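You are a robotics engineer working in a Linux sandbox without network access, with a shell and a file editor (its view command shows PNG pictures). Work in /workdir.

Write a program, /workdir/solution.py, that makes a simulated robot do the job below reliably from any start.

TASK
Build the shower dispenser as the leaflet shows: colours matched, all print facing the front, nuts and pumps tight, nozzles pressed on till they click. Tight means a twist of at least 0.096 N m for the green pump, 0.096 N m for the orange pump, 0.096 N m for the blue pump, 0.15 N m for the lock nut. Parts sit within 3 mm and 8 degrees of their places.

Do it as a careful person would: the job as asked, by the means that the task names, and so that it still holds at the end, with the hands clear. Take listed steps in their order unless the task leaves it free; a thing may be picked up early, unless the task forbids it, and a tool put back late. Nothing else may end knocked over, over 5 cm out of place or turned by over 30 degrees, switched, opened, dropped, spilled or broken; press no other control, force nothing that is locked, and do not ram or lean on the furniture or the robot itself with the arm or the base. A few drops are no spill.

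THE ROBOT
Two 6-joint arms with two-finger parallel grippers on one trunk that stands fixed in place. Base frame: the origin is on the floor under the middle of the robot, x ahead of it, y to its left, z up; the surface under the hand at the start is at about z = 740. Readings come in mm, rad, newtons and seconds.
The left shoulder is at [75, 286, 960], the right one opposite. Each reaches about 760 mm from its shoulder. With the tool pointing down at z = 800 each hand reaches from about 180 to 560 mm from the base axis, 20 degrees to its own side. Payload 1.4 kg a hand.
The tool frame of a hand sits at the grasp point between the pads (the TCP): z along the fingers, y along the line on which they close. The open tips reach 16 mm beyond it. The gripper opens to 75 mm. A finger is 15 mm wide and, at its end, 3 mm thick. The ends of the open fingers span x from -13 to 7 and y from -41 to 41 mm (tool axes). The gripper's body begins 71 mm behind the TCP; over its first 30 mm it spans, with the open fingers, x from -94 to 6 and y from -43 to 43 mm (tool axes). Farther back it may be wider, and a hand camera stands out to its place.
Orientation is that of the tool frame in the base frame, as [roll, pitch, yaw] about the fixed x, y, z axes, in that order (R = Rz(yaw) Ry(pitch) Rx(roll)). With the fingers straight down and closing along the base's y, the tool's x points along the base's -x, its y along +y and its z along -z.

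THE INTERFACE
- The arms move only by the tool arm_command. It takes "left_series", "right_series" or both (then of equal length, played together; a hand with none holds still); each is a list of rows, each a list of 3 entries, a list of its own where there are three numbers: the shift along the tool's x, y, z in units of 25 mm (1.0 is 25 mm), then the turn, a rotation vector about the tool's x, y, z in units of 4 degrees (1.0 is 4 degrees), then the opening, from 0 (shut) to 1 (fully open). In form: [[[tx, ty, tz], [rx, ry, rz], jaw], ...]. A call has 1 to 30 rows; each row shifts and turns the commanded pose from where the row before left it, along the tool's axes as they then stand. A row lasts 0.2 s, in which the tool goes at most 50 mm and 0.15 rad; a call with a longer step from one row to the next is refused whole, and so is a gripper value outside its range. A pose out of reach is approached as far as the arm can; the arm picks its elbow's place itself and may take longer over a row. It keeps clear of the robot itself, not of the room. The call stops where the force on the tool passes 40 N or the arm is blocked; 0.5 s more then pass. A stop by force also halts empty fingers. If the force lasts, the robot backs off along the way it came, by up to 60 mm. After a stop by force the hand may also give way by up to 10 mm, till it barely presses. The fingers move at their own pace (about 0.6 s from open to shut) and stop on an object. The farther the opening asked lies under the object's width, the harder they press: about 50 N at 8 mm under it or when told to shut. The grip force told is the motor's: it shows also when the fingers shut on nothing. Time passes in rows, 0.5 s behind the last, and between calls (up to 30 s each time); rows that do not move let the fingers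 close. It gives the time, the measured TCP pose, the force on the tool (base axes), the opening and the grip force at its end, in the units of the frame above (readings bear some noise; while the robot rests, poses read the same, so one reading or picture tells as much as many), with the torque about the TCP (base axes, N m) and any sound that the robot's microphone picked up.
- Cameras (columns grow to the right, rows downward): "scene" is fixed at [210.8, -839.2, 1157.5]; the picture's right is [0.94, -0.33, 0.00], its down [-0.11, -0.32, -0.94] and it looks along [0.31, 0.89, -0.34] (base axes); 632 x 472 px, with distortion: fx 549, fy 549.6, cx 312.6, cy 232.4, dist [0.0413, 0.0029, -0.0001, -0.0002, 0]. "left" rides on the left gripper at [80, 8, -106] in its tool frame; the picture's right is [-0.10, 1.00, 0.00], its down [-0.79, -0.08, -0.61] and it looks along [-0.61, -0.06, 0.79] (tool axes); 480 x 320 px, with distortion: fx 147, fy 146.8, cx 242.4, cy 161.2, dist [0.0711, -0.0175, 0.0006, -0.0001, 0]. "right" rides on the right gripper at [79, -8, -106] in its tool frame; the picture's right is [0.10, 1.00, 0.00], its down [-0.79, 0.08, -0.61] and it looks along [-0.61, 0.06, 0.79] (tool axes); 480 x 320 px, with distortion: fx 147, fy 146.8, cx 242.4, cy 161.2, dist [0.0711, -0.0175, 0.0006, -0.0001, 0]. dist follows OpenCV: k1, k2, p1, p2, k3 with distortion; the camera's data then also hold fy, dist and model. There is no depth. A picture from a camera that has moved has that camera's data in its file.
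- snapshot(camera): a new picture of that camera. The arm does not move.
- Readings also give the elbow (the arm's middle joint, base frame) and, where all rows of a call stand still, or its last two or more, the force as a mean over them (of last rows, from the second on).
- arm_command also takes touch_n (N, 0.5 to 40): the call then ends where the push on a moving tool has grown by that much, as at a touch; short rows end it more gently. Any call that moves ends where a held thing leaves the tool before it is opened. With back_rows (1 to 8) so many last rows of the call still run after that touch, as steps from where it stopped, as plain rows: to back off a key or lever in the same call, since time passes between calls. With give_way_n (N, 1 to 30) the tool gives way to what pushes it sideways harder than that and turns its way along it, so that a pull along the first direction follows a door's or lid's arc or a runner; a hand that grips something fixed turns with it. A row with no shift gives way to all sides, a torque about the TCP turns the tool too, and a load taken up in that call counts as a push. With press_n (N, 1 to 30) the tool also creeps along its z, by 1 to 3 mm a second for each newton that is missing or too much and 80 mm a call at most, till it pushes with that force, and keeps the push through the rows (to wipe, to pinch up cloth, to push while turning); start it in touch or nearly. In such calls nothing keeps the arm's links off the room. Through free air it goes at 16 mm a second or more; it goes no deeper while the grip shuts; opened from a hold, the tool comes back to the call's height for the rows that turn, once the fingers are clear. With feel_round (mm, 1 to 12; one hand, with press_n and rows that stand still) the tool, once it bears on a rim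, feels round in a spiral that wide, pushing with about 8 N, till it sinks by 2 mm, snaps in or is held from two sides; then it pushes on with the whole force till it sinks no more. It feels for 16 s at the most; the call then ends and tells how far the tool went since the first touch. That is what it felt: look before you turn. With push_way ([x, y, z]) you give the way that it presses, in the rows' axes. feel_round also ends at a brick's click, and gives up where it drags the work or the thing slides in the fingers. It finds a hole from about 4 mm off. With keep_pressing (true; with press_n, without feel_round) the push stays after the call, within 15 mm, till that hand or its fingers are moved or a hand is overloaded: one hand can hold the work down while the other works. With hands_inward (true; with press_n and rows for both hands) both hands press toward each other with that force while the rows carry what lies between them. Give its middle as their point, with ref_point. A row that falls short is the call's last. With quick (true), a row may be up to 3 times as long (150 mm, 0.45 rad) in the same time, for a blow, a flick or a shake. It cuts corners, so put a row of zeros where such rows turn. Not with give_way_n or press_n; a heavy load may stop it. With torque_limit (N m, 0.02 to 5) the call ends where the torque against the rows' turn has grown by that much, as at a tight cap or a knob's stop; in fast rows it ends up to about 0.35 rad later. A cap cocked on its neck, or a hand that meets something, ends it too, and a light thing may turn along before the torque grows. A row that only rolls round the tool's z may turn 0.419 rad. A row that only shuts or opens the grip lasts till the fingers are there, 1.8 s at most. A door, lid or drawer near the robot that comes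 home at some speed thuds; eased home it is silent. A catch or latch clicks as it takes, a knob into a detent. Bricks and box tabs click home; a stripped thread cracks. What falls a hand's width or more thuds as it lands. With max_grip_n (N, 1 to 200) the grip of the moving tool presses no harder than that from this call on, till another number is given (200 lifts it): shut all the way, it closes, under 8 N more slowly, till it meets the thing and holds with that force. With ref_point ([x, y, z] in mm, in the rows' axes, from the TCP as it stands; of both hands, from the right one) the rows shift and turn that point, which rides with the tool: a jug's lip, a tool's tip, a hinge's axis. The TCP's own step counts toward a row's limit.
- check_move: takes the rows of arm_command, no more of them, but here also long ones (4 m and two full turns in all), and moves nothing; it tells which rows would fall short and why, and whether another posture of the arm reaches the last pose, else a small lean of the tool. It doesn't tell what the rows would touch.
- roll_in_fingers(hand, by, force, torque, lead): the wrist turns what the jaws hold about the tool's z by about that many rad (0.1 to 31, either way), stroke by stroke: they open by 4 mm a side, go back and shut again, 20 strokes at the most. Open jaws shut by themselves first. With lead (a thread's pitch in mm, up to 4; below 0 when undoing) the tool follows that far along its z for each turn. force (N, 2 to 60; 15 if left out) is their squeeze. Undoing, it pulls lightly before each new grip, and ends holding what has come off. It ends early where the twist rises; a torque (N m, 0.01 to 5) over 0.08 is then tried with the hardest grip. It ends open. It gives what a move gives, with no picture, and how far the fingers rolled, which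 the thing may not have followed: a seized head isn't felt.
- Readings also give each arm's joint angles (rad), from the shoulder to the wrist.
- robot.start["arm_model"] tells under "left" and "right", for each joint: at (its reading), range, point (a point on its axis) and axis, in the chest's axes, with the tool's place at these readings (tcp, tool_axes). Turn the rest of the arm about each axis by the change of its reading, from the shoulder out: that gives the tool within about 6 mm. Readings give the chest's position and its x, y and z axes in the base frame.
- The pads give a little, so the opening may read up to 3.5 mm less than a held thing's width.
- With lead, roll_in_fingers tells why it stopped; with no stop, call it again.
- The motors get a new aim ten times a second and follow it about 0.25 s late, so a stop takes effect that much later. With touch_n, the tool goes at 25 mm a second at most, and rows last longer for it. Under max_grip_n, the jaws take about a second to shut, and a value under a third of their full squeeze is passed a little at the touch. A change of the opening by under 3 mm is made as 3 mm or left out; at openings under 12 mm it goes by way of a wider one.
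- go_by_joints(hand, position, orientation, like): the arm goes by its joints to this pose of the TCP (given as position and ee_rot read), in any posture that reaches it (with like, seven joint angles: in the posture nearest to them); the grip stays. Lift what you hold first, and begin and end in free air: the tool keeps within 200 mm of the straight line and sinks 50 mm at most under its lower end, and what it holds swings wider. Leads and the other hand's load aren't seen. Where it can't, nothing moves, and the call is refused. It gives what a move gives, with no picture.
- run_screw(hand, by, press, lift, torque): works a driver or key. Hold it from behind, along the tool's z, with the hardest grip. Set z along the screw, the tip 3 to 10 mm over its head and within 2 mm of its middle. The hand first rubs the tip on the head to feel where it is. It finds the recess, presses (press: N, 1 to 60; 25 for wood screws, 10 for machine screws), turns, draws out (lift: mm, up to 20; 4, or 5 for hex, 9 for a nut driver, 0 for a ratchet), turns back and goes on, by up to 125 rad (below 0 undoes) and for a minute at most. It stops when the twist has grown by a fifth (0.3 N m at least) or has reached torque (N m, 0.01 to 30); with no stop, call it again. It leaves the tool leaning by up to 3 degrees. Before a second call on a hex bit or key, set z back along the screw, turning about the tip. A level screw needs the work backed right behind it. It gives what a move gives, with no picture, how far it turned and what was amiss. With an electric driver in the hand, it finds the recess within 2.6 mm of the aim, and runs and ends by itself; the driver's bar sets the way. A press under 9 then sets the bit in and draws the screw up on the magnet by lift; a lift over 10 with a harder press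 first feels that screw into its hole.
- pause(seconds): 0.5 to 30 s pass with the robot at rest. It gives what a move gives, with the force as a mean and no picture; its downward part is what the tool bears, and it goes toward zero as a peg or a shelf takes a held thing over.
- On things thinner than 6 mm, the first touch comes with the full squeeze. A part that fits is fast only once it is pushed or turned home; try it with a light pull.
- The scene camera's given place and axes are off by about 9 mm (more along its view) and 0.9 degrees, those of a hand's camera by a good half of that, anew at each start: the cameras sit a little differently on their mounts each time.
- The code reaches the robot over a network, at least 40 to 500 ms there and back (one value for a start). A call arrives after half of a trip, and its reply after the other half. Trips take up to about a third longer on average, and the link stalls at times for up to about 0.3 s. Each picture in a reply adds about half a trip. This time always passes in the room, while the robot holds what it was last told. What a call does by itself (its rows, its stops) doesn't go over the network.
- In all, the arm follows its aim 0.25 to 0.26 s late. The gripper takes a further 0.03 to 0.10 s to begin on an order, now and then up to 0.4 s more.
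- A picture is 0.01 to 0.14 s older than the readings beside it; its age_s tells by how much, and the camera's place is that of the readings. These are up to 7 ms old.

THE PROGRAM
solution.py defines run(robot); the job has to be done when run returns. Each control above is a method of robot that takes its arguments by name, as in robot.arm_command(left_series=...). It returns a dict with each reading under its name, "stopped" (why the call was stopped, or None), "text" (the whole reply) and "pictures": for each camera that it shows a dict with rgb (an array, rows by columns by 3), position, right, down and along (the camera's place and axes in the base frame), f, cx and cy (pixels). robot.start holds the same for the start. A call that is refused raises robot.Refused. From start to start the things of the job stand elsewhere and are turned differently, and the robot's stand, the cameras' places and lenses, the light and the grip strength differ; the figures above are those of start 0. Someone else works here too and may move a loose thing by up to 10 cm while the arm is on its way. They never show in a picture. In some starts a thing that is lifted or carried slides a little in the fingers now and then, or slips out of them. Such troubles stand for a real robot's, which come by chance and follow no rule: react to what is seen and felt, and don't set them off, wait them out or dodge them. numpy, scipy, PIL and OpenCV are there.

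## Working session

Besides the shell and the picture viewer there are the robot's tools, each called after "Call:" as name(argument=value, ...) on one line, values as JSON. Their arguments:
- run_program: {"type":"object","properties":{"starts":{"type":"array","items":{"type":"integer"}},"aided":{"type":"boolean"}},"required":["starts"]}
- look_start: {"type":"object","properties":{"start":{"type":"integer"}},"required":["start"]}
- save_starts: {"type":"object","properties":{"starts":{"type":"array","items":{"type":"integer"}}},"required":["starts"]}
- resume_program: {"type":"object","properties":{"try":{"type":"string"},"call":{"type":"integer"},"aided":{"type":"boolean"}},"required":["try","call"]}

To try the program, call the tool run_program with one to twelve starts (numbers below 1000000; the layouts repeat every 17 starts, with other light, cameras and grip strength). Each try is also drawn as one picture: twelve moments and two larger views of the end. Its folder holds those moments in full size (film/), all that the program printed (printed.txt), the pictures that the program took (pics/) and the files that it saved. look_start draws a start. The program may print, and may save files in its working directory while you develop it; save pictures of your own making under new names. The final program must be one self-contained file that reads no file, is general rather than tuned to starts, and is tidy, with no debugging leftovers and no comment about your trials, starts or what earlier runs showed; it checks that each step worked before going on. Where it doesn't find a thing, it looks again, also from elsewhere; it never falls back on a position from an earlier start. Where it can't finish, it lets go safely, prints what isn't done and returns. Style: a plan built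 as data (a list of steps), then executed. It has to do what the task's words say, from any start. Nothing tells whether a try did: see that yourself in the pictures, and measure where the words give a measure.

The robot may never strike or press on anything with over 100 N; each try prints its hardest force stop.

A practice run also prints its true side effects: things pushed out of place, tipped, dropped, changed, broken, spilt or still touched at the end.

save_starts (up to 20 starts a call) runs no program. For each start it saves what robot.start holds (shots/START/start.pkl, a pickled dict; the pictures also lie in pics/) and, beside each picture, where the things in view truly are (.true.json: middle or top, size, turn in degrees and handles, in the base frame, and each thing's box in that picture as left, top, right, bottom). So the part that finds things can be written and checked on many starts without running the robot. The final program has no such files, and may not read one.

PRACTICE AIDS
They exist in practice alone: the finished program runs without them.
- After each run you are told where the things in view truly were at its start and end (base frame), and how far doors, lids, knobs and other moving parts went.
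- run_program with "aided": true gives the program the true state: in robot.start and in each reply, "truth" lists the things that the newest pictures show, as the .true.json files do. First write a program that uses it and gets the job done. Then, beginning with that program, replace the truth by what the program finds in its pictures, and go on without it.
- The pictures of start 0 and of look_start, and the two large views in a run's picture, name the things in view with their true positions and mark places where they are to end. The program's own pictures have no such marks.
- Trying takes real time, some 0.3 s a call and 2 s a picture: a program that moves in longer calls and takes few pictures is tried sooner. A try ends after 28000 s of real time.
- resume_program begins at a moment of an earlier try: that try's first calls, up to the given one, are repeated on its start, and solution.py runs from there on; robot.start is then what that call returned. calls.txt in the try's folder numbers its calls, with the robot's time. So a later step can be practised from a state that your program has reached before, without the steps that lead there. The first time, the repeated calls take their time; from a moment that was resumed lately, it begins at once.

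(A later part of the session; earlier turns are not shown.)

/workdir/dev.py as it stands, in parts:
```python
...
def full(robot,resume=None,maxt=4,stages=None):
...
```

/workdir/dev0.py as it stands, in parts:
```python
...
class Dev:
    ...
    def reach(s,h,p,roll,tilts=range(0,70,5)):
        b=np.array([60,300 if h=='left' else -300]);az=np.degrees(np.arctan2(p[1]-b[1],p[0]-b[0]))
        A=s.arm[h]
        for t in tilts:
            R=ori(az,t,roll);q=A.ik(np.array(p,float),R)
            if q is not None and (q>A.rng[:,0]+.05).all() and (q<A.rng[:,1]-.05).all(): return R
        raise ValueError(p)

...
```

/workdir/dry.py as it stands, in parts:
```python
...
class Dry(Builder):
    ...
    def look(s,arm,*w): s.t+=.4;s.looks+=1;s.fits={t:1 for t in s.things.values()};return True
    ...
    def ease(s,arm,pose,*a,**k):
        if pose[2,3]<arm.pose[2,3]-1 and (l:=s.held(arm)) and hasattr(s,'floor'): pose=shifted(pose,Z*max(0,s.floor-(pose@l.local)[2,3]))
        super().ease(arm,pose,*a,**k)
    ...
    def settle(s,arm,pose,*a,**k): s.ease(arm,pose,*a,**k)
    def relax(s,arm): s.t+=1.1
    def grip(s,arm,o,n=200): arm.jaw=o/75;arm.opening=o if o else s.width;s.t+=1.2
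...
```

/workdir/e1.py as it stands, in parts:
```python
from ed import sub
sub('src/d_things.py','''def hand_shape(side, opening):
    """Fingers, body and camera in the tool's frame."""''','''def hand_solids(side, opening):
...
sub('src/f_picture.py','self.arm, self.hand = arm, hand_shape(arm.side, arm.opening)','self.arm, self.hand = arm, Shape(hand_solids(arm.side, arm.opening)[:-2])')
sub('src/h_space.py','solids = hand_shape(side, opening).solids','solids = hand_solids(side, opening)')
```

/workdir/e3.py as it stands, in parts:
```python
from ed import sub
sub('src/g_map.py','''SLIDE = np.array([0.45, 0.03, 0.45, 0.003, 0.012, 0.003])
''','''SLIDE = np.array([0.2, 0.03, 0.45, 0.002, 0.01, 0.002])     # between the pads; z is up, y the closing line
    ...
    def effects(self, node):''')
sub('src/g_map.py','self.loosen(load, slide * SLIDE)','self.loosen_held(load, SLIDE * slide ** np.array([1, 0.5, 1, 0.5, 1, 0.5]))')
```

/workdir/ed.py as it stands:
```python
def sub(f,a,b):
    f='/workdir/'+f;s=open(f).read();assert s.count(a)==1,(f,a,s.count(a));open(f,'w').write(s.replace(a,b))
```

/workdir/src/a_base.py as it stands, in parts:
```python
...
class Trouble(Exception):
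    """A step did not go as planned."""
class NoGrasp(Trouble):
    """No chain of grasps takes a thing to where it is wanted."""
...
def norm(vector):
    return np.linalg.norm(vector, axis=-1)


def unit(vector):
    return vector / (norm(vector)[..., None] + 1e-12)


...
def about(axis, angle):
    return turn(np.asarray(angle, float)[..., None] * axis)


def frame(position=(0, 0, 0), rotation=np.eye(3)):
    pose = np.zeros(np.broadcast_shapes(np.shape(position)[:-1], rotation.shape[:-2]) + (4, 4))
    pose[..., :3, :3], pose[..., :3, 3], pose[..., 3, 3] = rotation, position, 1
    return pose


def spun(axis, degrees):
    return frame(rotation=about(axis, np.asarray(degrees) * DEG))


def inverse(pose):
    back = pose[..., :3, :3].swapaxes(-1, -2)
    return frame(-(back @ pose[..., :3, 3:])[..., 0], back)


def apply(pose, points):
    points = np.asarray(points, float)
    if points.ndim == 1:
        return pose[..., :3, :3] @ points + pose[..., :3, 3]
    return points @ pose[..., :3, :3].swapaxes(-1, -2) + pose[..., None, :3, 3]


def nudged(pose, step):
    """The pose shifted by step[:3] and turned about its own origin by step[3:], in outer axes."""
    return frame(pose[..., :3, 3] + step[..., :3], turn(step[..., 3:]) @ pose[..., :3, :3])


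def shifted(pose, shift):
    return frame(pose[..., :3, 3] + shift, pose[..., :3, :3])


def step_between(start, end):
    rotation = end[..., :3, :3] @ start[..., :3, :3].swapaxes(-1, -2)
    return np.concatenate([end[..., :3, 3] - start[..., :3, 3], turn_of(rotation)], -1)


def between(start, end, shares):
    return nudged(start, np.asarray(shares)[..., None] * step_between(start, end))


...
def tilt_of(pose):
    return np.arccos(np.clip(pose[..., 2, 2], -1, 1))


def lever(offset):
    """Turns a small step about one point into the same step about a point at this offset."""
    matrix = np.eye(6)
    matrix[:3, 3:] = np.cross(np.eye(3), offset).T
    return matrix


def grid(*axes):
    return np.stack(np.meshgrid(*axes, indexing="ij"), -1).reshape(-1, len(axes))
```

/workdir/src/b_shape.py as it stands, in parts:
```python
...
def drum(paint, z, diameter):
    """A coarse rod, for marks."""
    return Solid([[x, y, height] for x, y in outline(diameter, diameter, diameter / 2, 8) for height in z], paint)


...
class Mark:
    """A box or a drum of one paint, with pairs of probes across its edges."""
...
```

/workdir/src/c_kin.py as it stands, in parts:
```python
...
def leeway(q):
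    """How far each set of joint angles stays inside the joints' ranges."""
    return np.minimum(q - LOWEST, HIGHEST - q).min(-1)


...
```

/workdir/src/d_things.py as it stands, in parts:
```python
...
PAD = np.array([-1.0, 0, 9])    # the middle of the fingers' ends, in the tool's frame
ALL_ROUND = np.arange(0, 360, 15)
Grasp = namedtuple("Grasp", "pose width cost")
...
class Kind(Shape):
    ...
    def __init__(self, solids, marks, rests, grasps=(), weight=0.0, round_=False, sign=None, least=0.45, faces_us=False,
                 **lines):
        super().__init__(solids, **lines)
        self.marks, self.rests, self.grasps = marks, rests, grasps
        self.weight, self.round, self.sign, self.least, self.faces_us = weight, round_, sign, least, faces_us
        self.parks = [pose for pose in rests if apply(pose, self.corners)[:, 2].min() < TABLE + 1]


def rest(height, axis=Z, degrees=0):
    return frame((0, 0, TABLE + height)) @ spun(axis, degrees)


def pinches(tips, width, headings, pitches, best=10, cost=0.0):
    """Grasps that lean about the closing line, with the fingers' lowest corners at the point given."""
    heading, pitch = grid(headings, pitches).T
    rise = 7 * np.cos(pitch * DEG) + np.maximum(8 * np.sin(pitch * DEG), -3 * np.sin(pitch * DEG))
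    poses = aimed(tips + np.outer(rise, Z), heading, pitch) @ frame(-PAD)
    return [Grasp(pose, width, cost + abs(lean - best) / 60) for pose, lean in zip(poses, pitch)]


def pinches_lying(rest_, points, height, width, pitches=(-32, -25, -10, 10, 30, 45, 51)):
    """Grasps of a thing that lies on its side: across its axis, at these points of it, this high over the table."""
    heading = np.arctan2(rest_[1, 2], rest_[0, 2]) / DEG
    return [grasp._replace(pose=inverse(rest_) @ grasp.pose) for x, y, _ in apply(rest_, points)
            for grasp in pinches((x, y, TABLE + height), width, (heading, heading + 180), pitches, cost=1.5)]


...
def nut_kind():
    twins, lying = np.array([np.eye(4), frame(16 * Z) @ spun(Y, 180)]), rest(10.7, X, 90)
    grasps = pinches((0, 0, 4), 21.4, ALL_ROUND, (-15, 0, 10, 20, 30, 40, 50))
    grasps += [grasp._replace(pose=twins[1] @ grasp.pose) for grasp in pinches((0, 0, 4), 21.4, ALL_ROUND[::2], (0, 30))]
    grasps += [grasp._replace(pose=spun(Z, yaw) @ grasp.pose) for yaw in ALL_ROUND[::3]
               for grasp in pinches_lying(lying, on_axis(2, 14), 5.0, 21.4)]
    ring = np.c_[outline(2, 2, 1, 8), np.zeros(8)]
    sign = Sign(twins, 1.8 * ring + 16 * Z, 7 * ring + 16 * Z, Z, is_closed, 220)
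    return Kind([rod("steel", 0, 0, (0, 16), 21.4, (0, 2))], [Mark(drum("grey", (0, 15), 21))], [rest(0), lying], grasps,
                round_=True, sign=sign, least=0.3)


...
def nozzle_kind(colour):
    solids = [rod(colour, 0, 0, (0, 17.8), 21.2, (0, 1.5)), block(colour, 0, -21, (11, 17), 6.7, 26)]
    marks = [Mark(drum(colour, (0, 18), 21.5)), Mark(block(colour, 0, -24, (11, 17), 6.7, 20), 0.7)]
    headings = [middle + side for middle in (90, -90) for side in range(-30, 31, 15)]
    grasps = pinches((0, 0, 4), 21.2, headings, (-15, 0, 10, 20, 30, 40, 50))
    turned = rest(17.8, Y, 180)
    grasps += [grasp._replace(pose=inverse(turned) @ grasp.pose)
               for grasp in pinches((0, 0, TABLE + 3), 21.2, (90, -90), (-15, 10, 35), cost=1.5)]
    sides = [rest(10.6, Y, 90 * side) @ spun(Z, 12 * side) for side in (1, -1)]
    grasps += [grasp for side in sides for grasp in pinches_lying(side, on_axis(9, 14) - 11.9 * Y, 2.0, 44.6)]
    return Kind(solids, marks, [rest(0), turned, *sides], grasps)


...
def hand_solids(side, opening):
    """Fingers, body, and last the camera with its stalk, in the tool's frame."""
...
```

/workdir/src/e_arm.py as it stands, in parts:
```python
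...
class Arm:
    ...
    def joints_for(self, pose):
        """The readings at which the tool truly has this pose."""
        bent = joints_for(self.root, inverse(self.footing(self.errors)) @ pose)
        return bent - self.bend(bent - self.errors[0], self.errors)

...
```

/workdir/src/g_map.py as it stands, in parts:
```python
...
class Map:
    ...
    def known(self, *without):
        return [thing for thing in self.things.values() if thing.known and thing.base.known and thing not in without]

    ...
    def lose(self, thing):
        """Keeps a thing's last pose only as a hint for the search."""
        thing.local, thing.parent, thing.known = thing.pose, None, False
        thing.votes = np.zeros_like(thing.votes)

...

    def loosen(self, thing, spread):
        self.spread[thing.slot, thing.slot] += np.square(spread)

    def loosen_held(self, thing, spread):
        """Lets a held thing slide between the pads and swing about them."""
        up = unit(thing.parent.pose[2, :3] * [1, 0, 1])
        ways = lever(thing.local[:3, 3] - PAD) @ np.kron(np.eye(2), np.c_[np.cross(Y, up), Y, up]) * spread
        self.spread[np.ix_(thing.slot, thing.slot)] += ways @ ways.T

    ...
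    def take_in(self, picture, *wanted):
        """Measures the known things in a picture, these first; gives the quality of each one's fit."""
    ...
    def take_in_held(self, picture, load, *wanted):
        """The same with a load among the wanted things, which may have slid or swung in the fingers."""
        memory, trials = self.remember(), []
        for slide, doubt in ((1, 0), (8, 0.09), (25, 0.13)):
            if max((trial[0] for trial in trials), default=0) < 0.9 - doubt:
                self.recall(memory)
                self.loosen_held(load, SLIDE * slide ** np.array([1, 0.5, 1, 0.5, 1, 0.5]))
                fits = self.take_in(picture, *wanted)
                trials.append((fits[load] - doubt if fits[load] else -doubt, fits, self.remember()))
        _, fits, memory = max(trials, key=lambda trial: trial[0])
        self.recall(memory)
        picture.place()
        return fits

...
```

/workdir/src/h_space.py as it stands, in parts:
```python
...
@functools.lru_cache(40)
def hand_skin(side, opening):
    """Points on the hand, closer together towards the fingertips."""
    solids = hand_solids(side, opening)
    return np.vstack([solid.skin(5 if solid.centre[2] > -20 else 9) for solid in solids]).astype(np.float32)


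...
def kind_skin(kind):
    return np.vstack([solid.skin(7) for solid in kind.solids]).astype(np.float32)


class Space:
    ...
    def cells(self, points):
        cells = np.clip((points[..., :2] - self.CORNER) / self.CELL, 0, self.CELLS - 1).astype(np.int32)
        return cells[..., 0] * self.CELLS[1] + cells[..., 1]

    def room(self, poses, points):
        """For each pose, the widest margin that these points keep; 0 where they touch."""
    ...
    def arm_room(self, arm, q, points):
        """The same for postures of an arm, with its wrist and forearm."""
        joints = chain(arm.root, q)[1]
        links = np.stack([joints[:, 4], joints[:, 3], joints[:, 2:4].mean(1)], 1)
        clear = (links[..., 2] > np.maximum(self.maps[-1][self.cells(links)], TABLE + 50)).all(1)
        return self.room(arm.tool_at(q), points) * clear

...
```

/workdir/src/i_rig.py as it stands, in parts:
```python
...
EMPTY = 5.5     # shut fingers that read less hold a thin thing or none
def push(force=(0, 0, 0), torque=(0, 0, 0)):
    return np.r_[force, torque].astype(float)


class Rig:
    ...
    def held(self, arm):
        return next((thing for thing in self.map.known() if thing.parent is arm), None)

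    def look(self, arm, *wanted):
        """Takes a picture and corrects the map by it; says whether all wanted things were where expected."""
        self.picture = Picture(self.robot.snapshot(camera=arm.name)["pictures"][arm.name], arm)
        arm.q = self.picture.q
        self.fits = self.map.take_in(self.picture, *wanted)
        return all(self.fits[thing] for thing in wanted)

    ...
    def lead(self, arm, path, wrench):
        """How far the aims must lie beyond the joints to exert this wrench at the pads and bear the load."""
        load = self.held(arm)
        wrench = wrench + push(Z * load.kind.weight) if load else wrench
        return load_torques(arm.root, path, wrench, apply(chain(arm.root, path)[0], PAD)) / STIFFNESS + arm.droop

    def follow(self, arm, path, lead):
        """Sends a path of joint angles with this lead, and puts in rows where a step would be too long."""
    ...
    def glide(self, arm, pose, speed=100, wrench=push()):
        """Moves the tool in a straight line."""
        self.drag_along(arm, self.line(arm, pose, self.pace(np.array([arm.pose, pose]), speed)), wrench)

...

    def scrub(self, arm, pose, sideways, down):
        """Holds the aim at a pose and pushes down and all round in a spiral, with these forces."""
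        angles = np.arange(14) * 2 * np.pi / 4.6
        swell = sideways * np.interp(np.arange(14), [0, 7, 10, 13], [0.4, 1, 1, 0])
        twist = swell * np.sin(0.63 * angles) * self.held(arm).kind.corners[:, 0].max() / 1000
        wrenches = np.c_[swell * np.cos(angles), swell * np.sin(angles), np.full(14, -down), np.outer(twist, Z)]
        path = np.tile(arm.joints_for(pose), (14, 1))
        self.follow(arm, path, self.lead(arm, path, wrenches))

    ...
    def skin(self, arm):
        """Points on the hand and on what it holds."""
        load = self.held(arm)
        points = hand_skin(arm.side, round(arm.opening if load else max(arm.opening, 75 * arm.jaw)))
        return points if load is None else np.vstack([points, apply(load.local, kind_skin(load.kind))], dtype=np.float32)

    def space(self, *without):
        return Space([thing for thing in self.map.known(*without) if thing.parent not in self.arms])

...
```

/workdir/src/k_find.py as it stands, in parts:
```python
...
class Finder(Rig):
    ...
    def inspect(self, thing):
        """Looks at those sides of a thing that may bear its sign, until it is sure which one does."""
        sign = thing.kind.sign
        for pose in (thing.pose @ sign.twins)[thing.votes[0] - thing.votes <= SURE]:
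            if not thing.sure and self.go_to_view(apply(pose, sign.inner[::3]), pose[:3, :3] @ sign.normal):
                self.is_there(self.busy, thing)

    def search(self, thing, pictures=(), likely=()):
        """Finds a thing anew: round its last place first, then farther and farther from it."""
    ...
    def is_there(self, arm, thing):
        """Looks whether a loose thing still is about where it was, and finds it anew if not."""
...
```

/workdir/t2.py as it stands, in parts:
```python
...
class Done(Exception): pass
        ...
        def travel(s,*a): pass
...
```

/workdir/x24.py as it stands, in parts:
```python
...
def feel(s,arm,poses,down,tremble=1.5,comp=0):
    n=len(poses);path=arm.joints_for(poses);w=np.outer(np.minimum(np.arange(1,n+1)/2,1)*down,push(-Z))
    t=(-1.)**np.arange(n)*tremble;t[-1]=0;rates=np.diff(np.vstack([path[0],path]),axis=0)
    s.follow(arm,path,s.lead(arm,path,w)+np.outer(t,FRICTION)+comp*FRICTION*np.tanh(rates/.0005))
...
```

```bash
cd /workdir; cat dry.py; cat drop.py; cat ed.py; cat lg.py
```

```text
# kinematic dry run of the whole job on the true layouts
from lay import *
class Dry(Builder):
    t=0;looks=0;log=None;hits=None;width=0
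    def call(s,c,**a): s.t+=.75;return None
    def look(s,arm,*w): s.t+=.4;s.looks+=1;s.fits={t:1 for t in s.things.values()};return True
    def follow(s,arm,path,lead):
        path=np.array(path);n=len(path);s.t+=.75+.2*n
        if leeway(path).min()<0: s.log.append(f'LIMIT{leeway(path).min():.2f}')
        if s.check:
            pts=s.skin(arm)[::3];qs=np.vstack([arm.q,path]);qs=np.vstack([qs[1:],(qs[1:]+qs[:-1])/2]);W=apply(arm.tool_at(qs),pts).reshape(-1,3);nh=len(hand_skin(arm.side,30))//3
            hand=np.tile(np.arange(len(pts))<nh-30,len(qs))
            for th in s.map.known():
                if th.parent is arm: continue
                m=(norm(W-th.middle)<th.kind.radius)&(hand|s.moving)
                if m.any() and (d:=depth_in(th.kind,apply(inverse(th.pose),W[m])))>.3: s.log.append(f'HIT {short(th)} {d:.0f}')
        arm.q=arm.aim=path[-1]
    moving=False;check=False
    def drive(s,*a,**k): s.moving=True;super().drive(*a,**k);s.moving=False
    def ease(s,arm,pose,*a,**k):
        if pose[2,3]<arm.pose[2,3]-1 and (l:=s.held(arm)) and hasattr(s,'floor'): pose=shifted(pose,Z*max(0,s.floor-(pose@l.local)[2,3]))
        super().ease(arm,pose,*a,**k)
    def insert(s,t,h,seat,d): s.floor=(h.pose@seat)[2,3];super().insert(t,h,seat,d)
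    def settle(s,arm,pose,*a,**k): s.ease(arm,pose,*a,**k)
    def relax(s,arm): s.t+=1.1
    def grip(s,arm,o,n=200): arm.jaw=o/75;arm.opening=o if o else s.width;s.t+=1.2
    def close_on(s,t,arm,g):
        s.width=g.width;s.floor=TABLE;T=t.pose@g.pose;s.log.append(f"{short(t)}:{arm.name[0].upper()}{round(np.arccos(-T[2,2])/DEG)}")
        arm.opening=min(g.width+16,75);return super().close_on(t,arm,g)
    def set_down(s,t,p): s.log.append('park');s.floor=p[2,3];super().set_down(t,p)
    def slide_along(s,st,pl): s.ghosts+=list(pose_at(pl[::3]));super().slide_along(st,pl);s.log.append(f'>{f1(st.pose[:2,3].round())}{yaw_of(st.pose)/DEG:.0f}')
    def winding(s,a,w): r=super().winding(a,w);s.log.append(f'w{r.arm.name[0].upper()}{r.pitch}/{r.arc:.0f}');s.turned=0;r.arm.opening=w+16;return r
    def stroke(s,axis,th,w,back,arc):
        s.turned+=arc;s.t+=2.4+.2*(back+arc)/22;w.arm.opening=th.width;w.arm.q=w.arm.aim=w.arm.joints_for(grasps_round(axis,th.width,[w.heading-arc],w.pitch)[0]);return s.turned>360*th.turns
    def press_on(s,t): s.t+=3
def dry(st,check=False,edit=None,stages=None):
    R=world(st,Dry);R.log=[];R.ghosts=[];R.check=check;t0=time.time()
    for a in R.arms: a.q=a.aim=a.resting
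    R.astray=False
    for t in R.things.values(): t.votes[0]=2
    if edit: edit(R)
    im0=R
    left=R.carry_out(PLAN[:stages])
    print(st,f'{R.t:.0f}s {R.looks}pics cpu{time.time()-t0:.0f}',*R.log,'LEFT' if left else '',*[s.part for s in left[:1]],flush=True);return R
if __name__=='__main__':
    sts=eval(sys.argv[1]);stages=int(sys.argv[2]);ims=[]
    for st in sts:
        R=dry(st,len(sys.argv)>3,stages=stages);ims.append(draw(R,R.ghosts))
    mont(ims,4,labels=list(sts))
# kinematic test of taking fallen things to their seats
from dry import *
def trial(part,k,seed,st=1):
    rng=np.random.default_rng(seed);R=world(st,Dry);R.log=[];R.ghosts=[];R.astray=False
    for a in R.arms: a.q=a.aim=a.resting
    for t in R.things.values(): t.votes[0]=2
    S=R.things['stand'];S.local=pose_at(np.array([rng.uniform(405,450),rng.uniform(-60,60),FACING]))
    for stage in PLAN[1:]:
        if any(s.part==part for s in stage): step=[s for s in stage if s.part==part][0];break
        for s in stage: R.map.put(R.things[s.part],R.things[s.host].pose@s.seats[0],SEATED,R.things[s.host])
    t=R.things[part];sp=R.space(t);rest_=t.kind.rests[k] if k>=0 else t.kind.rests[0]@t.kind.sign.twins[1]
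    while True:
        p=frame((rng.uniform(270,520),rng.uniform(-330,330),0),about(Z,rng.uniform(0,6.28)))@rest_
        if sp.room(shifted(p[None],2*Z),kind_skin(t.kind))[0]>=16: break
    t.local=p;t0=time.time()
    try: R.bring(step);ok=True
    except Trouble as e: ok=False;R.log.append(str(e)[:22])
    return ok,f"{p[0,3]:.0f},{p[1,3]:.0f} "+' '.join(x.split(':')[-1] for x in R.log if x!='park')+f' {time.time()-t0:.0f}s'
if __name__=='__main__':
    for part,k in eval(sys.argv[1]):
        rs=[trial(part,k,seed) for seed in range(int(sys.argv[2]))];print(part,k,sum(r[0] for r in rs),'|',' | '.join(r[1] for r in rs),flush=True)
def sub(f,a,b):
    f='/workdir/'+f;s=open(f).read();assert s.count(a)==1,(f,a,s.count(a));open(f,'w').write(s.replace(a,b))
import sys,re,glob
run=sorted(glob.glob(f'/workdir/runs/{sys.argv[1]}*'))[0];lo=int(sys.argv[2]);hi=int(sys.argv[3]);drop=sys.argv[4] if len(sys.argv)>4 else 'ease miss|== state|^ ?grip'
for l in open(run+'/log.txt'):
    m=re.match(r'\[(\d+)\|(\d+)\] (.*)',l)
    if not m: print(l.rstrip()[:200]);continue
    if not lo<=int(m[1])<=hi or re.search(drop,m[3]): continue
    s=m[3].split(' bad')[0].replace('; the commanded pose is now the measured one','')
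    if s.startswith(' look'):
        w=s.split();k=[i for i,x in enumerate(w) if x.startswith('true')]
        s=' '+w[1]+' '+' '.join(x for i,x in enumerate(w[2:],2) if x.startswith(('stand','true','err')) or i+1 in k or i==len(w)-1)
    if s.startswith('!!'): s=s.split(' [')[0] if 'None' not in s else s
    print(m[1],s[:170])
```

```bash
cd /workdir; for d in runs/022_start1 runs/023_*; do echo == $d; grep -E "STEP|stroke|winding|TROUBLE" $d/log.txt | awk '/stroke/{printf "%s:%s ", $3,$5; next} {sub(/^[^ ]* /,""); printf "\n%s ", substr($0,1,60)}' | grep -A1 -E "nut|pump" | grep -v "^--"| cut -c1-420; done; python3 lg.py 024_start171 60 400 | tail -22
```

```text
== runs/022_start1
STEP first nut 
 winding right 0 -127.5 232.5 232:-0.049 232:-0.028 232:-0.026 232:-0.052 232:-0.009 232:0.003 232:0.011 232:0.018 232:0.026 232:0.461 45:0.248 
STEP second nut 
 winding right 0 -165.0 225.0 225:0.034 225:-0.032 225:-0.002 225:0.015 225:-0.013 225:-0.009 225:0.014 225:-0.004 225:-0.013 225:0.368 45:0.343 
STEP green pump 
 winding right 0 -135.0 232.5 232:-0.050 232:-0.055 232:-0.044 green:the 
STEP green pump 
 winding right 0 -135.0 232.5 232:0.216 45:0.241 
STEP orange pump 
 winding right 0 -142.5 232.5 232:-0.006 232:-0.027 232:-0.019 232:0.195 45:0.249 
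STEP blue pump 
 winding right 0 -157.5 232.5 232:-0.007 232:0.007 232:-0.011 232:0.286 45:0.189 
== runs/023_start1
== runs/023_start18
== runs/023_start35
== runs/023_start52
== runs/023_start69
84 take blue flask right [526.2,5.6,739.9] head -4 pitch 35 w 22.9
86  r bfla:.95 true[-137.4,147.6,65]y-94t0 err[0.6,2.6,-0.9]
90  r bfla:.88 true[-138.1,148.8,106]y-94t0 err[1.4,3.3,0.7]
92  r stand:.86 bfla:.90 true[64.3,5.6,107]y1t0 err[-1.7,1.3,0]
92 insert blue flask
94  r stand:.92 bfla:.90 true[63.3,5.9,97]y1t0 err[-1.8,0.8,0]
96  r stand:.87 bfla:.88 true[62.8,8,96]y1t0 err[-1.4,0,-0.1]
98  scrub (1.0, 0.5) miss [3.2,0.9,7.4] [0.4,-1.2,0.3]
99  scrub (2.0, 0.5) miss [5.4,2.7,7.4] [1.3,-1.8,0.3]
101  r stand:.93 bfla:.86 true[61.1,5.4,97]y2t1 err[-2.5,0.5,0.7]
103  r stand:.87 bfla:.85 true[61.6,7.3,99]y2t0 err[-1,0.2,-0]
105  r stand:.84 bfla:.86 true[64.8,7.6,97]y2t0 err[-1.9,0.3,0.1]
111  r stand:.84 bfla:.89 true[61.8,8.3,71]y1t0 err[-0.3,-0,0.1]
111 take bar right [274.5,-151.4,750] head 90 pitch 10 w 40
113  r bar:.92 true[-48.9,-134.2,13]y-14t0 err[-0.3,-0.2,0.1]
117  r bar:.89 true[-49.1,-135.1,57]y-14t0 err[0.4,-0.4,1]
117 TROUBLE no grasp takes the bar to its place
117 TROUBLE no grasp takes the bar to its place
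117 TROUBLE no grasp takes the bar to its place
117 TROUBLE no grasp takes the bar to its place
117 TROUBLE no grasp takes the bar to its place
117 END
```

```bash
cd /workdir; cp -r src old/src_025a; cat > e4.py <<'EOF'
from ed import sub
# ---- things
sub('src/d_things.py','''                 **lines):
        super().__init__(solids, **lines)
        self.marks, self.rests, self.grasps = marks, rests, grasps
''','''                 slack=0.0, **lines):
        super().__init__(solids, **lines)
        self.marks, self.rests, self.grasps = marks, rests, grasps
        self.slack = slack      # degrees by which it may lean when it is set down
''')
sub('src/d_things.py','pitches=(-32, -25, -10, 10, 30, 45, 51)','pitches=(-33, -22, -5, 15, 35, 49)')
sub('src/d_things.py','''    grasps = pinches((0, 0, 4), 21.4, ALL_ROUND, (-15, 0, 10, 20, 30, 40, 50))
    grasps += [grasp._replace(pose=twins[1] @ grasp.pose) for grasp in pinches((0, 0, 4), 21.4, ALL_ROUND[::2], (0, 30))]
''','''    grasps = pinches((0, 0, 4), 21.4, ALL_ROUND, (-15, 0, 10, 20, 30, 40, 50))
    grasps += [grasp._replace(pose=twins[1] @ grasp.pose) for grasp in pinches((0, 0, 4), 21.4, ALL_ROUND[::2], (-33, 10, 49))]
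''')
sub('src/d_things.py','''[Mark(drum("grey", (0, 15), 21))], [rest(0), lying], grasps,
                round_=True, sign=sign, least=0.3)''','''[Mark(drum("grey", (0, 15), 21))], [rest(0), lying], grasps,
                round_=True, sign=sign, least=0.3, slack=12.0)''')
sub('src/d_things.py','Z, is_closed, 220)','Z, is_closed, 300)')
sub('src/d_things.py','''    grasps += [grasp._replace(pose=inverse(turned) @ grasp.pose)
               for grasp in pinches((0, 0, TABLE + 3), 21.2, (90, -90), (-15, 10, 35), cost=1.5)]
''','''    across = pinches((0, 0, TABLE + 3), 21.2, (90, -90), (-15, 10, 35), cost=1.5)
    along = pinches((0, -11.9, TABLE + 1), 44.6, (-12, 12, 168, 192), (-33, 49), cost=1.5)
    grasps += [grasp._replace(pose=inverse(turned) @ grasp.pose) for grasp in across + along]
''')
sub('src/d_things.py','[rest(0), turned, *sides], grasps)','[rest(0), turned, *sides], grasps, slack=12.0)')
# ---- map
sub('src/g_map.py','''    def loosen(self, thing, spread):
        self.spread[thing.slot, thing.slot] += np.square(spread)

    def loosen_held(self, thing, spread):
        """Lets a held thing slide between the pads and swing about them."""
        up = unit(thing.parent.pose[2, :3] * [1, 0, 1])
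        ways = lever(thing.local[:3, 3] - PAD) @ np.kron(np.eye(2), np.c_[np.cross(Y, up), Y, up]) * spread
        self.spread''','''    def loosen(self, thing, spread):
        """Adds to the doubt about a thing's pose; a held one slides between the pads and swings about them."""
        ways = np.eye(6) * spread
        if thing.parent in self.arms:
            up = unit(thing.parent.pose[2, :3] * [1, 0, 1])
            ways = lever(thing.local[:3, 3] - PAD) @ np.kron(np.eye(2), np.c_[np.cross(Y, up), Y, up]) @ ways
        self.spread''')
sub('src/g_map.py','self.loosen_held(load,','self.loosen(load,')
# ---- rig
sub('src/i_rig.py','''        self.fits = self.map.take_in(self.picture, *wanted)
        return''','''        if (load := self.held(arm)) in wanted:
            self.fits = self.map.take_in_held(self.picture, load, *wanted)
            if not self.fits[load] and arm.opening < EMPTY:
                self.map.lose(load)
                raise Trouble(f"the {load.name} is not seen in the fingers")
        else:
            self.fits = self.map.take_in(self.picture, *wanted)
        return''')
sub('src/i_rig.py','''    def scrub(self''','''    def feel(self, arm, poses, newtons):
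        """Goes through these poses, one for each row, trembling and bearing down with these forces."""
        path, left = arm.joints_for(poses), np.arange(len(poses))[::-1]
        tremble = np.outer(1.5 * (-1) ** left * (left > 0), FRICTION)
        self.follow(arm, path, self.lead(arm, path, np.outer(newtons, push(-Z))) + tremble)

    def scrub(self''')
EOF
PYTHONPATH=. python3 e4.py
cat > src/j_carry.py <<'EOF'


# ---------------------------------------------------------------- choosing grasps

TAKING_GAP, LEAVING_GAP, HOVER = 8.0, 4.0, 45.0
REGRASP_COST = 6.0
FALL = 7.0      # mm that a thing may drop when it is set on the table
Carry = namedtuple("Carry", "arm grasp pose goal")


def strain(arm, tools, lift, least=0.07):
    """How awkward these tool poses are for the arm, there and that much higher; infinite out of reach."""
    q = arm.joints_for(np.array([tools, shifted(tools, lift * Z)]))
    margins = np.minimum(q - LOWEST, HIGHEST - q)
    cost = (2 * np.exp(-margins / 0.14).sum(-1) + 0.3 * q[..., 4] ** 2 + 0.1 * q[..., 5] ** 2).max(0)
    cost += (norm((tools[..., :3, 3] - arm.root)[..., :2]) / 600) ** 3
    return np.where(margins.min((0, -1)) > least, cost, np.inf)


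def crowding(room):
    """The cost of having no more room than this."""
    return np.select([room >= 10, room >= 6, room >= 3, room >= 1], [0, 0.2, 0.8, 3], np.inf)


def height_of(poses, points):
    """How high the lowest of these points is over the table."""
    return (poses[..., 2, :3] @ points.T).min(-1) + poses[..., 2, 3] - TABLE


def spared(kind, pose, grasps):
    """Grasps that set a thing on the table, leant less and held higher where the hand needs that; and their costs."""
    tools = pose @ grasps
    if height_of(pose, kind.corners) > 1:
        return grasps, 0 * tools[..., 2, 3]
    pitch = np.arctan2(-tools[..., 2, 0], -tools[..., 2, 2]) / DEG
    lean = np.clip(pitch - np.clip(pitch, -30, 46), -kind.slack, kind.slack)
    tools = tools @ frame(PAD) @ spun(Y, lean) @ frame(-PAD)
    load = height_of(tools @ inverse(grasps), kind.corners)
    rise = np.maximum(-load, 1 - height_of(tools, hand_skin(1, 40, corners=True)))
    cost = np.where(load + rise < FALL, (load + rise + np.abs(lean)) / 8, np.inf)
    return inverse(pose) @ shifted(tools, rise[..., None] * Z), cost


def lift_for(space, kind, pose):
    """How far a thing must rise from a pose to be clear of all others."""
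    lifts = np.arange(HOVER, 140, 10)
    return lifts[np.argmax(space.room(shifted(pose, np.outer(lifts, Z)), kind_skin(kind)) >= 10)]


def parking(space, kind, area, rests, allowed=None):
    """Poses on free spots of the table, spread over the area (two corners) and in all turns."""
    spots = grid(np.arange(max(area[0, 0], 270), min(area[1, 0], 540), 15), np.arange(*area[:, 1], 15))
    spots = spots[space.maps[-1][space.cells(spots)] < TABLE]
    spots, chosen = spots[allowed(spots)] if allowed else spots, []
    for spot in spots[np.argsort(np.abs(spots[:, 0] - 370) + 0.25 * np.abs(spots[:, 1]))]:
        if len(chosen) < 14 and all(norm(spot - other) > 75 for other in chosen):
            chosen.append(spot)
    poses = np.array([frame([*spot, 0], about(Z, yaw)) @ frame(-apply(rest_, kind.middle) * [1, 1, 0]) @ rest_
                      for rest_ in rests for spot in chosen for yaw in np.arange(12) * 30 * DEG]).reshape(-1, 4, 4)
    return poses[space.room(shifted(poses, 2 * Z), kind_skin(kind)) >= 16]


class Carrier:
    """Finds the cheapest chain of carries that takes a thing to one of its goals, by way of the table.

    Its table of costs has a column for each hold, and rows for taking the thing from its place and from each
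    parking pose, and for setting it to each parking pose and each goal."""

    def __init__(self, arms, space, thing, goals, parks, goal_cost):
        self.space, self.parks, self.poses = space, len(parks), np.concatenate([[thing.pose], parks, parks, goals])
        self.holds = [(arm, grasp) for arm in arms for grasp in thing.kind.grasps]
        in_hand = thing.parent in arms
        if in_hand:
            self.holds.append((thing.parent, Grasp(inverse(thing.local), thing.parent.opening, 0.0)))
        grasps = np.array([grasp.pose for _, grasp in self.holds])
        is_own = np.arange(len(grasps)) >= len(grasps) - in_hand
        sides, extras = np.array([(arm.side, grasp.cost / 2) for arm, grasp in self.holds]).T
        lifts = [lift_for(space, thing.kind, pose) for pose in self.poses[[0, -1]]]
        self.costs, self.grasps, ways = np.full((len(self.poses), len(grasps)), np.inf), [], {}
        for row, pose in enumerate(self.poses):
            way = row > self.parks, *pose[2].round(2)
            if way not in ways:
                used, cost = spared(thing.kind, pose, grasps) if way[0] else (grasps, np.where(is_own, np.inf, 0))
                tools = pose @ used
                clear = (height_of(tools, hand_skin(1, 40, corners=True)) > 0) & (apply(tools, [88, 0, -120])[:, 2] > TABLE + 15)
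                ways[way] = used, np.where(clear, cost + extras, np.inf)
            used, cost = ways[way]
            self.grasps.append(used)
            for arm in arms:
                columns = np.flatnonzero((sides == arm.side) & np.isfinite(cost))
                tools, is_goal = pose @ used[columns], row > 2 * self.parks
                lift = lifts[1] if is_goal else HOVER if row else lifts[0]
                self.costs[row, columns] = cost[columns] + strain(arm, tools, lift, np.where(is_own[columns], 0.02, 0.07))
                if is_goal:
                    self.costs[row, columns] += goal_cost(arm, tools)
        for tool in thing.tried:
            self.costs[0] += 3 * np.exp(-(norm(step_between(tool, thing.pose @ grasps) * [1, 1, 1, 30, 30, 30]) / 15) ** 2)
        self.checked = np.zeros(self.costs.shape, bool)
        if in_hand:
            self.costs[0], self.checked[0] = np.where(is_own, 0, np.inf), True

    def check(self, row, column):
        """Adds the cost of crowding at a pose, for this hold and the others of its kind."""
        arm, width = self.holds[column][0], self.holds[column][1].width
        alike = np.array([holder is arm and grasp.width == width for holder, grasp in self.holds])
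        columns = np.flatnonzero(alike & ~self.checked[row] & np.isfinite(self.costs[row]))
        gap = LEAVING_GAP if row > self.parks else TAKING_GAP
        q = arm.joints_for(self.poses[row] @ self.grasps[row][columns])
        self.costs[row, columns] += crowding(self.space.arm_room(arm, q, hand_skin(arm.side, round(width + 2 * gap))))
        self.checked[row, columns] = True

    def cheapest(self):
        """The cheapest chain by the costs known so far, as rows and columns: take, set, take, ... set."""
        first, taking, setting, ending = np.split(self.costs, [1, 1 + self.parks, 1 + 2 * self.parks])
        totals, origins = [first[0]], []
        for _ in range(3 if self.parks else 0):
            arrivals = setting + totals[-1]
            departures = taking + arrivals.min(1)[:, None] + REGRASP_COST
            totals.append(departures.min(0))
            origins.append((departures.argmin(0), arrivals.argmin(1)))
        ends = np.array(totals)[:, None] + ending
        if not np.isfinite(ends).any():
            return None
        stage, goal, column = np.unravel_index(ends.argmin(), ends.shape)
        links = [(1 + 2 * self.parks + goal, column)]
        for parks, columns in origins[:stage][::-1]:
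            park = parks[column]
            links, column = [(1 + self.parks + park, columns[park]), (1 + park, column), *links], columns[park]
        return [(0, column), *links]

    def first_carry(self):
        """The first carry of the cheapest chain that has room; its goal is None if it ends on the way."""
        while links := self.cheapest():
            unchecked = [link for link in links if not self.checked[link]]
            if not unchecked:
                row, column = links[1]
                return Carry(*self.holds[column], self.poses[row], row - 1 - 2 * self.parks if len(links) == 2 else None)
            self.check(*unchecked[0])
        return None
EOF
cat > e5.py <<'EOF'
from ed import sub
sub('src/h_space.py','''def hand_skin(side, opening):
    """Points on the hand, closer together towards the fingertips."""
    solids = hand_solids(side, opening)
''','''def hand_skin(side, opening, corners=False):
    """Points on the hand, closer together towards the fingertips; or its corners alone."""
    solids = hand_solids(side, opening)
    if corners:
        return np.vstack([solid.corners for solid in solids])
''')
EOF
PYTHONPATH=. python3 e5.py; cat lay.py | head -50; cat lib.py
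```

```text
from dev import *
def world(st,cls=Builder):
    R=cls(type('Rb',(),dict(start=pickle.load(open(f'/workdir/shots/{st}/start.pkl','rb')))));T=all_truth(st);M=R.map
    for n,p in T.items():
        if n in M.things: M.put(M.things[n],p,RESTING/10)
    B=T['bar'][:3,3]*[1,1,0]+TABLE*Z;yaw=spun(Z,-90)
    for n,o in(('cradle',(0,0,0)),('holder',(75,280,0)),('rack',(230,-270,0)),('leaflet',(350,0,0))): M.put(M.things[n],frame(B+o)@yaw,RESTING/10)
    pl=np.array([t.middle[:2] for t in M.known()]);R.area=np.array([pl.min(0),pl.max(0)])
    return R
COL=dict(steel=(160,160,160),black=(30,30,30),wood=(60,110,170),white=(230,230,230),green=(0,170,0),orange=(0,120,255),blue=(255,80,0))
def draw(R,ghosts=(),s=.3):
    im=np.full((int(660*s),int(1150*s),3),(170,210,225),np.uint8);px=lambda p:np.c_[(575-p[:,1])*s,(810-p[:,0])*s].round().astype(np.int32)
    for t in sorted(R.map.known(),key=lambda t:t.middle[2]):
        for so in t.kind.solids: cv2.fillConvexPoly(im,cv2.convexHull(px(apply(t.pose,so.corners))),COL[so.paint])
    for g in ghosts: cv2.polylines(im,[px(apply(g,np.array([[-120,-44,0],[120,-44,0],[120,44,0],[0,60,0],[-120,44,0]])))],True,(0,0,255))
    im[:,-1]=im[-1]=0
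    return im
if __name__=='__main__':
    mont([draw(world(k)) for k in range(17)],4,labels=range(17))
import os,glob
os.environ.setdefault('OMP_NUM_THREADS','1');os.environ.setdefault('OPENBLAS_NUM_THREADS','1')
for _f in sorted(glob.glob(os.environ.get('SRC','/workdir/src')+'/*.py')):
    exec(compile(open(_f).read(),_f,'exec'))
import pickle,json,time,sys
np.set_printoptions(precision=2,suppress=True,linewidth=200)
from mont import mont
```

```bash
cd /workdir; cat > src/l_hands.py <<'EOF'


# ---------------------------------------------------------------- taking and setting down

IN_HAND = np.array([1.5, 0.5, 1.5, 0.012, 0.04, 0.012])


def no_cost(arm, tools):
    return 0.0


class Hands(Finder):
    """Takes things, and regrips them by way of the table."""

    def tool_for(self, thing, pose, rise=0.0):
        """The tool's pose that puts the held thing at this pose, or so much higher."""
        return shifted(pose @ inverse(thing.local), rise * Z)

    def close_on(self, thing, arm, grasp):
        """Grips a thing and says so; does nothing more if a look shows that it lies elsewhere."""
        before, arm.jaw = thing.pose, min((grasp.width + 2 * TAKING_GAP) / 75, 1.0)
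        self.travel(arm, arm.joints_for(shifted(thing.pose @ grasp.pose, HOVER * Z)))
        if not self.is_there(arm, thing) or norm(step_between(before, thing.pose) * [1, 1, 1, 50, 50, 50]) > 12:
            return False
        tool = thing.pose @ grasp.pose
        thing.tried.append(tool)
        if norm((tool - arm.pose)[:2, 3]) > 3:
            self.glide(arm, shifted(tool, (HOVER - 10) * Z))
        on_table = height_of(tool, self.skin(arm)) < 2.5
        self.settle(arm, shifted(tool, 4 * on_table * Z), speed=50)
        if on_table or norm((tool - arm.pose)[:3, 3]) > 2.5:
            self.ease(arm, shifted(tool, -2.5 * on_table * Z))
        if norm((tool - arm.pose)[:3, 3]) > 6:
            self.map.doubt(thing)
            raise Trouble(f"the fingers did not get round the {thing.name}")
        self.grip(arm, 0)
        if not -4.5 < arm.opening - grasp.width < 2.5:
            self.map.doubt(thing)
            raise Trouble(f"the fingers did not close on the {thing.name}")
        self.map.put(thing, arm.pose @ self.squeezed(inverse(arm.pose) @ thing.pose, grasp), IN_HAND, arm)
        return True

    def take(self, thing, arm, grasp):
        """Grips and lifts a thing, unless it has been moved."""
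        lift = lift_for(self.space(thing), thing.kind, thing.pose)
        if self.close_on(thing, arm, grasp):
            self.glide(arm, shifted(arm.pose, lift * Z))
            self.look(arm, thing)

    @staticmethod
    def squeezed(local, grasp):
        """A thing's pose in the hand once the pads have centred it and squared it up."""
        pads = grasp.pose @ frame(PAD)
        step = step_between(frame(PAD), local @ pads) * [1, 0, 1, 0, 1, 0]
        return nudged(frame(PAD), step) @ inverse(pads)

    def let_go(self, arm, thing, pose, spread, parent=None):
        """Opens the fingers a little and draws them up off the thing, which should then have this pose."""
        self.relax(arm)
        self.map.put(thing, pose, spread, parent)
        self.grip(arm, arm.opening + 1 + 2 * LEAVING_GAP)
        self.glide(arm, shifted(arm.pose, HOVER * Z), speed=80)

    def carry_over(self, thing, pose, rise):
        """Carries the held thing to this height over a pose."""
        self.travel(thing.parent, thing.parent.joints_for(self.tool_for(thing, pose, rise)))

    def correct(self, thing, pose, rise):
        """The same tool pose after a new look; it may be only a small turn from where the tool is."""
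        tool = self.tool_for(thing, pose, rise)
        if norm(step_between(thing.parent.pose, tool)[3:]) > 0.3:
            raise Trouble(f"the {thing.name} has swung in the fingers")
        return tool

    def set_down(self, thing, pose):
        """Sets the held thing on the table."""
        def leant():
            return pose @ spared(thing.kind, pose, inverse(thing.local))[0] @ thing.local

        arm = thing.parent
        self.carry_over(thing, leant(), 25)
        self.look(arm, thing)
        self.ease(arm, self.correct(thing, leant(), -2.5), speed=35)
        self.let_go(arm, thing, pose, RESTING * [0.4, 0.4, 1, 1, 1, 0.4])
        self.is_there(arm, thing)

    def next_carry(self, thing, goals, goal_cost):
        """The first carry on the thing's way to one of these poses, with as few ways of parking as will do."""
        space, parks = self.space(thing), thing.kind.parks
        for rests in [[], parks[:1], parks] if tilt_of(thing.pose) < 0.5 else [[], parks]:
            spots = parking(space, thing.kind, self.area, rests)
            if carry := Carrier(self.arms, space, thing, goals, spots, goal_cost).first_carry():
                return carry
        raise NoGrasp(f"no grasp takes the {thing.name} to its place")

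    def fetch(self, thing, goals, goal_cost=no_cost, oriented=False):
        """Gets the thing into a hand that can take it to one of the goals; gives that goal's number.

        goals is a function that gives their poses as they are known by then. With oriented, the thing is
        turned over until it is known which way round it is."""
        doubts = 2 * oriented
        for _ in range(16):
            if not thing.known:
                self.search(thing)
            if doubts and not thing.sure and thing.parent is None:
                self.inspect(thing)
            carry = self.next_carry(thing, goals(), goal_cost)
            if thing.parent not in self.arms:
                self.take(thing, carry.arm, carry.grasp)
            elif carry.goal is None:
                self.set_down(thing, carry.pose)
            elif thing.sure or not doubts:
                return carry.goal
            else:
                doubts -= 1
                with contextlib.suppress(NoGrasp):
                    self.put_aside(thing)
        raise Trouble(f"the {thing.name} did not come into a fit grasp")

    def put_aside(self, thing, allowed=None):
        """Moves a thing to a free spot of the table; allowed is a function that says which spots may be used."""
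        for rests in (thing.kind.parks[:1], thing.kind.parks):
            spots = parking(self.space(thing), thing.kind, self.area, rests, allowed)
            with contextlib.suppress(NoGrasp):
                choice = self.fetch(thing, lambda: spots, lambda arm, tools: norm(tools[:, :3, 3] - thing.middle) / 400)
                return self.set_down(thing, spots[choice])
        raise NoGrasp(f"there is no spot for the {thing.name}")

    def lay_down(self, thing):
        """Lowers the held thing onto a free spot of the table just as it lies in the fingers, and lets go."""
        arm = thing.parent
        lowest = height_of(arm.pose, self.skin(arm))
        spots = parking(self.space(), thing.kind, self.area, [shifted(thing.pose, -thing.pose[:3, 3] * [1, 1, 0] - lowest * Z)])
        costs = strain(arm, self.tool_for(thing, spots), HOVER, least=0.02)
        if not np.isfinite(costs).any():
            raise Trouble(f"there is no spot for the {thing.name}")
        self.carry_over(thing, spots[costs.argmin()], 25)
        self.ease(arm, self.tool_for(thing, spots[costs.argmin()], -2.5), speed=35)
        self.let_go(arm, thing, spots[costs.argmin()], LOOSE)
        self.map.lose(thing)

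    def empty_hands(self, but=None):
        for load in filter(None, map(self.held, self.arms)):
            if load is not but:
                try:
                    self.put_aside(load)
                except NoGrasp:
                    self.lay_down(load)

    def get_clear(self):
        """Opens an empty hand, and draws the hand up till it and its load are clear of all things."""
        arm = self.busy
        if not self.held(arm) and arm.jaw == 0:
            self.grip(arm, arm.opening + 1 + 2 * LEAVING_GAP)
        poses = shifted(arm.pose, np.outer(np.arange(0, 160, 10), Z))
        poses = poses[:np.argmin(np.r_[leeway(arm.joints_for(poses)) > 0, False])]
        clear = self.space().room(poses, self.skin(arm)) >= 10
        if not all(thing.known for thing in self.things.values() if thing.kind.grasps):
            clear &= poses[:, 2, 3] > TABLE + 150
        if len(poses) and not clear[0]:
            self.glide(arm, poses[np.argmax(clear) if clear.any() else -1], speed=60)
EOF
cat > src/m_fit.py <<'EOF'


# ---------------------------------------------------------------- fitting parts in

ABOVE = 9.0     # mm over a rim at which a part is lined up
ASIDE = 1.3 * np.array([0 * X, 0 * X, Y, -Y, X, -X])    # where one try after another aims
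SHORT = (3.0, 4.5, 1.5, 5.5, 0.5)                       # the same for a plate, in front of its slot


def spiral(pose, radius, twist, count=25):
    """Poses that wind outward round this one and come back to it, with a twist to and fro in degrees."""
    rows = np.arange(count)
    radii, angles = radius * np.interp(rows, [0, 0.75 * count, count - 3, count - 1], [0.25, 1, 1, 0]), rows * 0.86
    shifts = np.outer(radii * np.cos(angles), X) + np.outer(radii * np.sin(angles), Y)
    return nudged(pose, np.c_[shifts, np.outer(twist * DEG * np.sin(0.54 * rows), Z)])


class Fitter(Hands):
    """Lines a held part up with its seat by sight, and finds the way in by feel."""

    def place_on(self, thing, host):
        return inverse(host.pose) @ thing.pose

    def rise_over(self, thing, host, seat):
        """How far the thing is above its seat."""
        return (self.place_on(thing, host) - seat)[2, 3]

    def built(self):
        """The stand and the parts on it."""
        stand = self.things["stand"]
        return [thing for thing in self.map.known() if thing.base is stand]

    def look_at_work(self, arm, *wanted):
        """Looks at the stand with its parts, and at other things; says whether the stand is where it was."""
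        built = self.built()
        self.map.loosen(built[0], MOVED / 5)
        self.look(arm, *dict.fromkeys([*built, *wanted]))
        return any(self.fits[thing] for thing in built)

    def check_work(self, arm, *wanted):
        """Makes sure that the stand is still there."""
        if not self.look_at_work(arm, *wanted):
            self.map.lose(self.things["stand"])
            raise Trouble("the stand is not where it was")

    def line_up(self, thing, host, seat, rise, moves=3):
        """Brings the held thing to this height over its seat, by looks at it and at the stand."""
        arm = thing.parent
        for attempt in range(moves + 1):
            self.look_at_work(arm, thing)
            tool = self.correct(thing, host.pose @ seat, rise)
            miss = step_between(thing.pose, tool @ thing.local) * [1, 1, 0.2, 30, 30, 30]
            if attempt == moves or max(norm(miss[:3]), norm(miss[3:])) < 0.9 + 0.3 * attempt:
                return
            self.settle(arm, tool)

    def grope(self, thing, host, poses):
        """Feels along these poses in the host's frame, and bears down lightly at the last."""
        poses = np.concatenate([poses, poses[[-1] * 5]])
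        self.feel(thing.parent, self.tool_for(thing, host.pose @ poses), np.r_[np.full(len(poses) - 5, 0.7), np.full(5, 2.5)])

    def feel_in(self, thing, host, seat, rim, aside):
        """Lowers the held thing onto a rim and feels round till it sinks; says whether it did."""
        arm, passed, aim = thing.parent, rim - 3, shifted(seat, aside + (rim - 1.5) * Z)
        self.line_up(thing, host, shifted(seat, aside), rim + ABOVE)
        if rim < 3.5:       # too little depth to tell by sight: the rim is touched beside the hole first
            beside = shifted(aim, 3.5 * unit(aside + 0.1 * (X + Y)))
            self.ease(arm, self.tool_for(thing, host.pose @ beside), speed=25)
            self.grope(thing, host, beside[None])
            passed = max(self.rise_over(thing, host, seat) - 1.5, rim - 3.8)
        else:
            self.ease(arm, self.tool_for(thing, host.pose @ aim, -4), speed=25)
        for radius in (3, 5.5):
            if self.rise_over(thing, host, seat) > passed:
                self.grope(thing, host, spiral(aim, radius, 0 if thing.kind.round else 20 / thing.kind.radius ** 0.7))
        return self.rise_over(thing, host, seat) <= passed

    def insert(self, thing, host, seat, rim):
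        """Takes the held thing past a rim at this height over its seat."""
        arm = thing.parent
        for aside in ASIDE:
            self.settle(arm, self.tool_for(thing, host.pose @ shifted(seat, aside), rim + ABOVE), speed=70)
            if self.feel_in(thing, host, seat, rim, aside):
                return
            self.glide(arm, shifted(arm.pose, 7 * Z))
        raise Trouble(f"the {thing.name} did not go in")

    def slot_in(self, thing, host, seat, rim):
        """Sweeps one lower corner of the held plate forward till it drops into its slot, and rights the plate."""
        def leant(side, y, z):
            corner = frame(side * thing.kind.corners[:, 0].max() * X)
            return shifted(seat @ corner @ spun(Y, 8 * side) @ inverse(corner), np.stack([-4 * side + 0 * y, y, rim + z], -1))

        arm, naught = thing.parent, np.zeros(())
        side = min((1, -1), key=lambda side: strain(arm, self.tool_for(thing, host.pose @ leant(side, naught, naught)), HOVER, 0))
        for short in SHORT:
            start = leant(side, naught - short, naught)
            self.settle(arm, self.tool_for(thing, host.pose @ start, ABOVE - 2), speed=70)
            self.line_up(thing, host, start, ABOVE - 2, moves=2)
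            rows = np.arange(17)
            y, z = np.interp(rows, [4, 13], [-short, 5 - short]), np.interp(rows, [0, 4, 13, 16], [5, -2.5, -4, -6])
            self.grope(thing, host, leant(side, y, z))
            _, y, z = (self.place_on(thing, host) - leant(side, naught, naught))[:3, 3]
            if z < -3.5 and abs(y) < 4.5:
                upright = shifted(seat, [3 * side, y, rim - 5])
                return self.grope(thing, host, between(self.place_on(thing, host), upright, np.linspace(0.1, 1, 8)))
            self.glide(arm, shifted(arm.pose, (4 - z) * Z))
        raise Trouble(f"the {thing.name} did not go in")

    def push_home(self, thing, host, seat):
        """Takes an inserted thing straight down to its seat."""
        arm, aside = thing.parent, (self.place_on(thing, host) - seat)[:3, 3] * [1, 1, 0]
        tool = self.tool_for(thing, host.pose @ shifted(seat, aside), -3)
        self.ease(arm, tool)
        for sideways, down in ((1.5, 3), (3, 6), (3, 10)):
            if self.rise_over(thing, host, seat) > 1.6:
                self.scrub(arm, tool, sideways, down)
        if self.rise_over(thing, host, seat) > 3:
            self.glide(arm, shifted(tool, 35 * Z))
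            raise Trouble(f"the {thing.name} did not go all the way down")
EOF
git mv 2>/dev/null; mv src/m_slide.py src/m_zslide.py; grep -n "def press_on" -A16 src/n_screw.py | head -3; for d in runs/023_*; do grep -hiE "press|snap|block" $d/log.txt | cut -c1-200 | head -14; echo; done
```

```text
72:    def press_on(self, thing):
73-        """Presses the held part down, harder and harder, until it clicks."""
74-        arm, self.clicked = thing.parent, False




[14|25] !! arm_command stopped in row 3 (right hand): the arm was blocked (hand on something outside); the commanded pose is now the measured one ['stops so far: 1', 'stopped in row 3 (right hand): th
[14|25] 36 the right arm was stopped: stopped in row 3 (right hand): the arm was blocked (hand on som
[22|41] !! arm_command stopped in row 3 (right hand): the arm was blocked (hand on something outside); the commanded pose is now the measured one ['stops so far: 2', 'stopped in row 3 (right hand): th
[22|41] 20 the right arm was stopped: stopped in row 3 (right hand): the arm was blocked (hand on som
```

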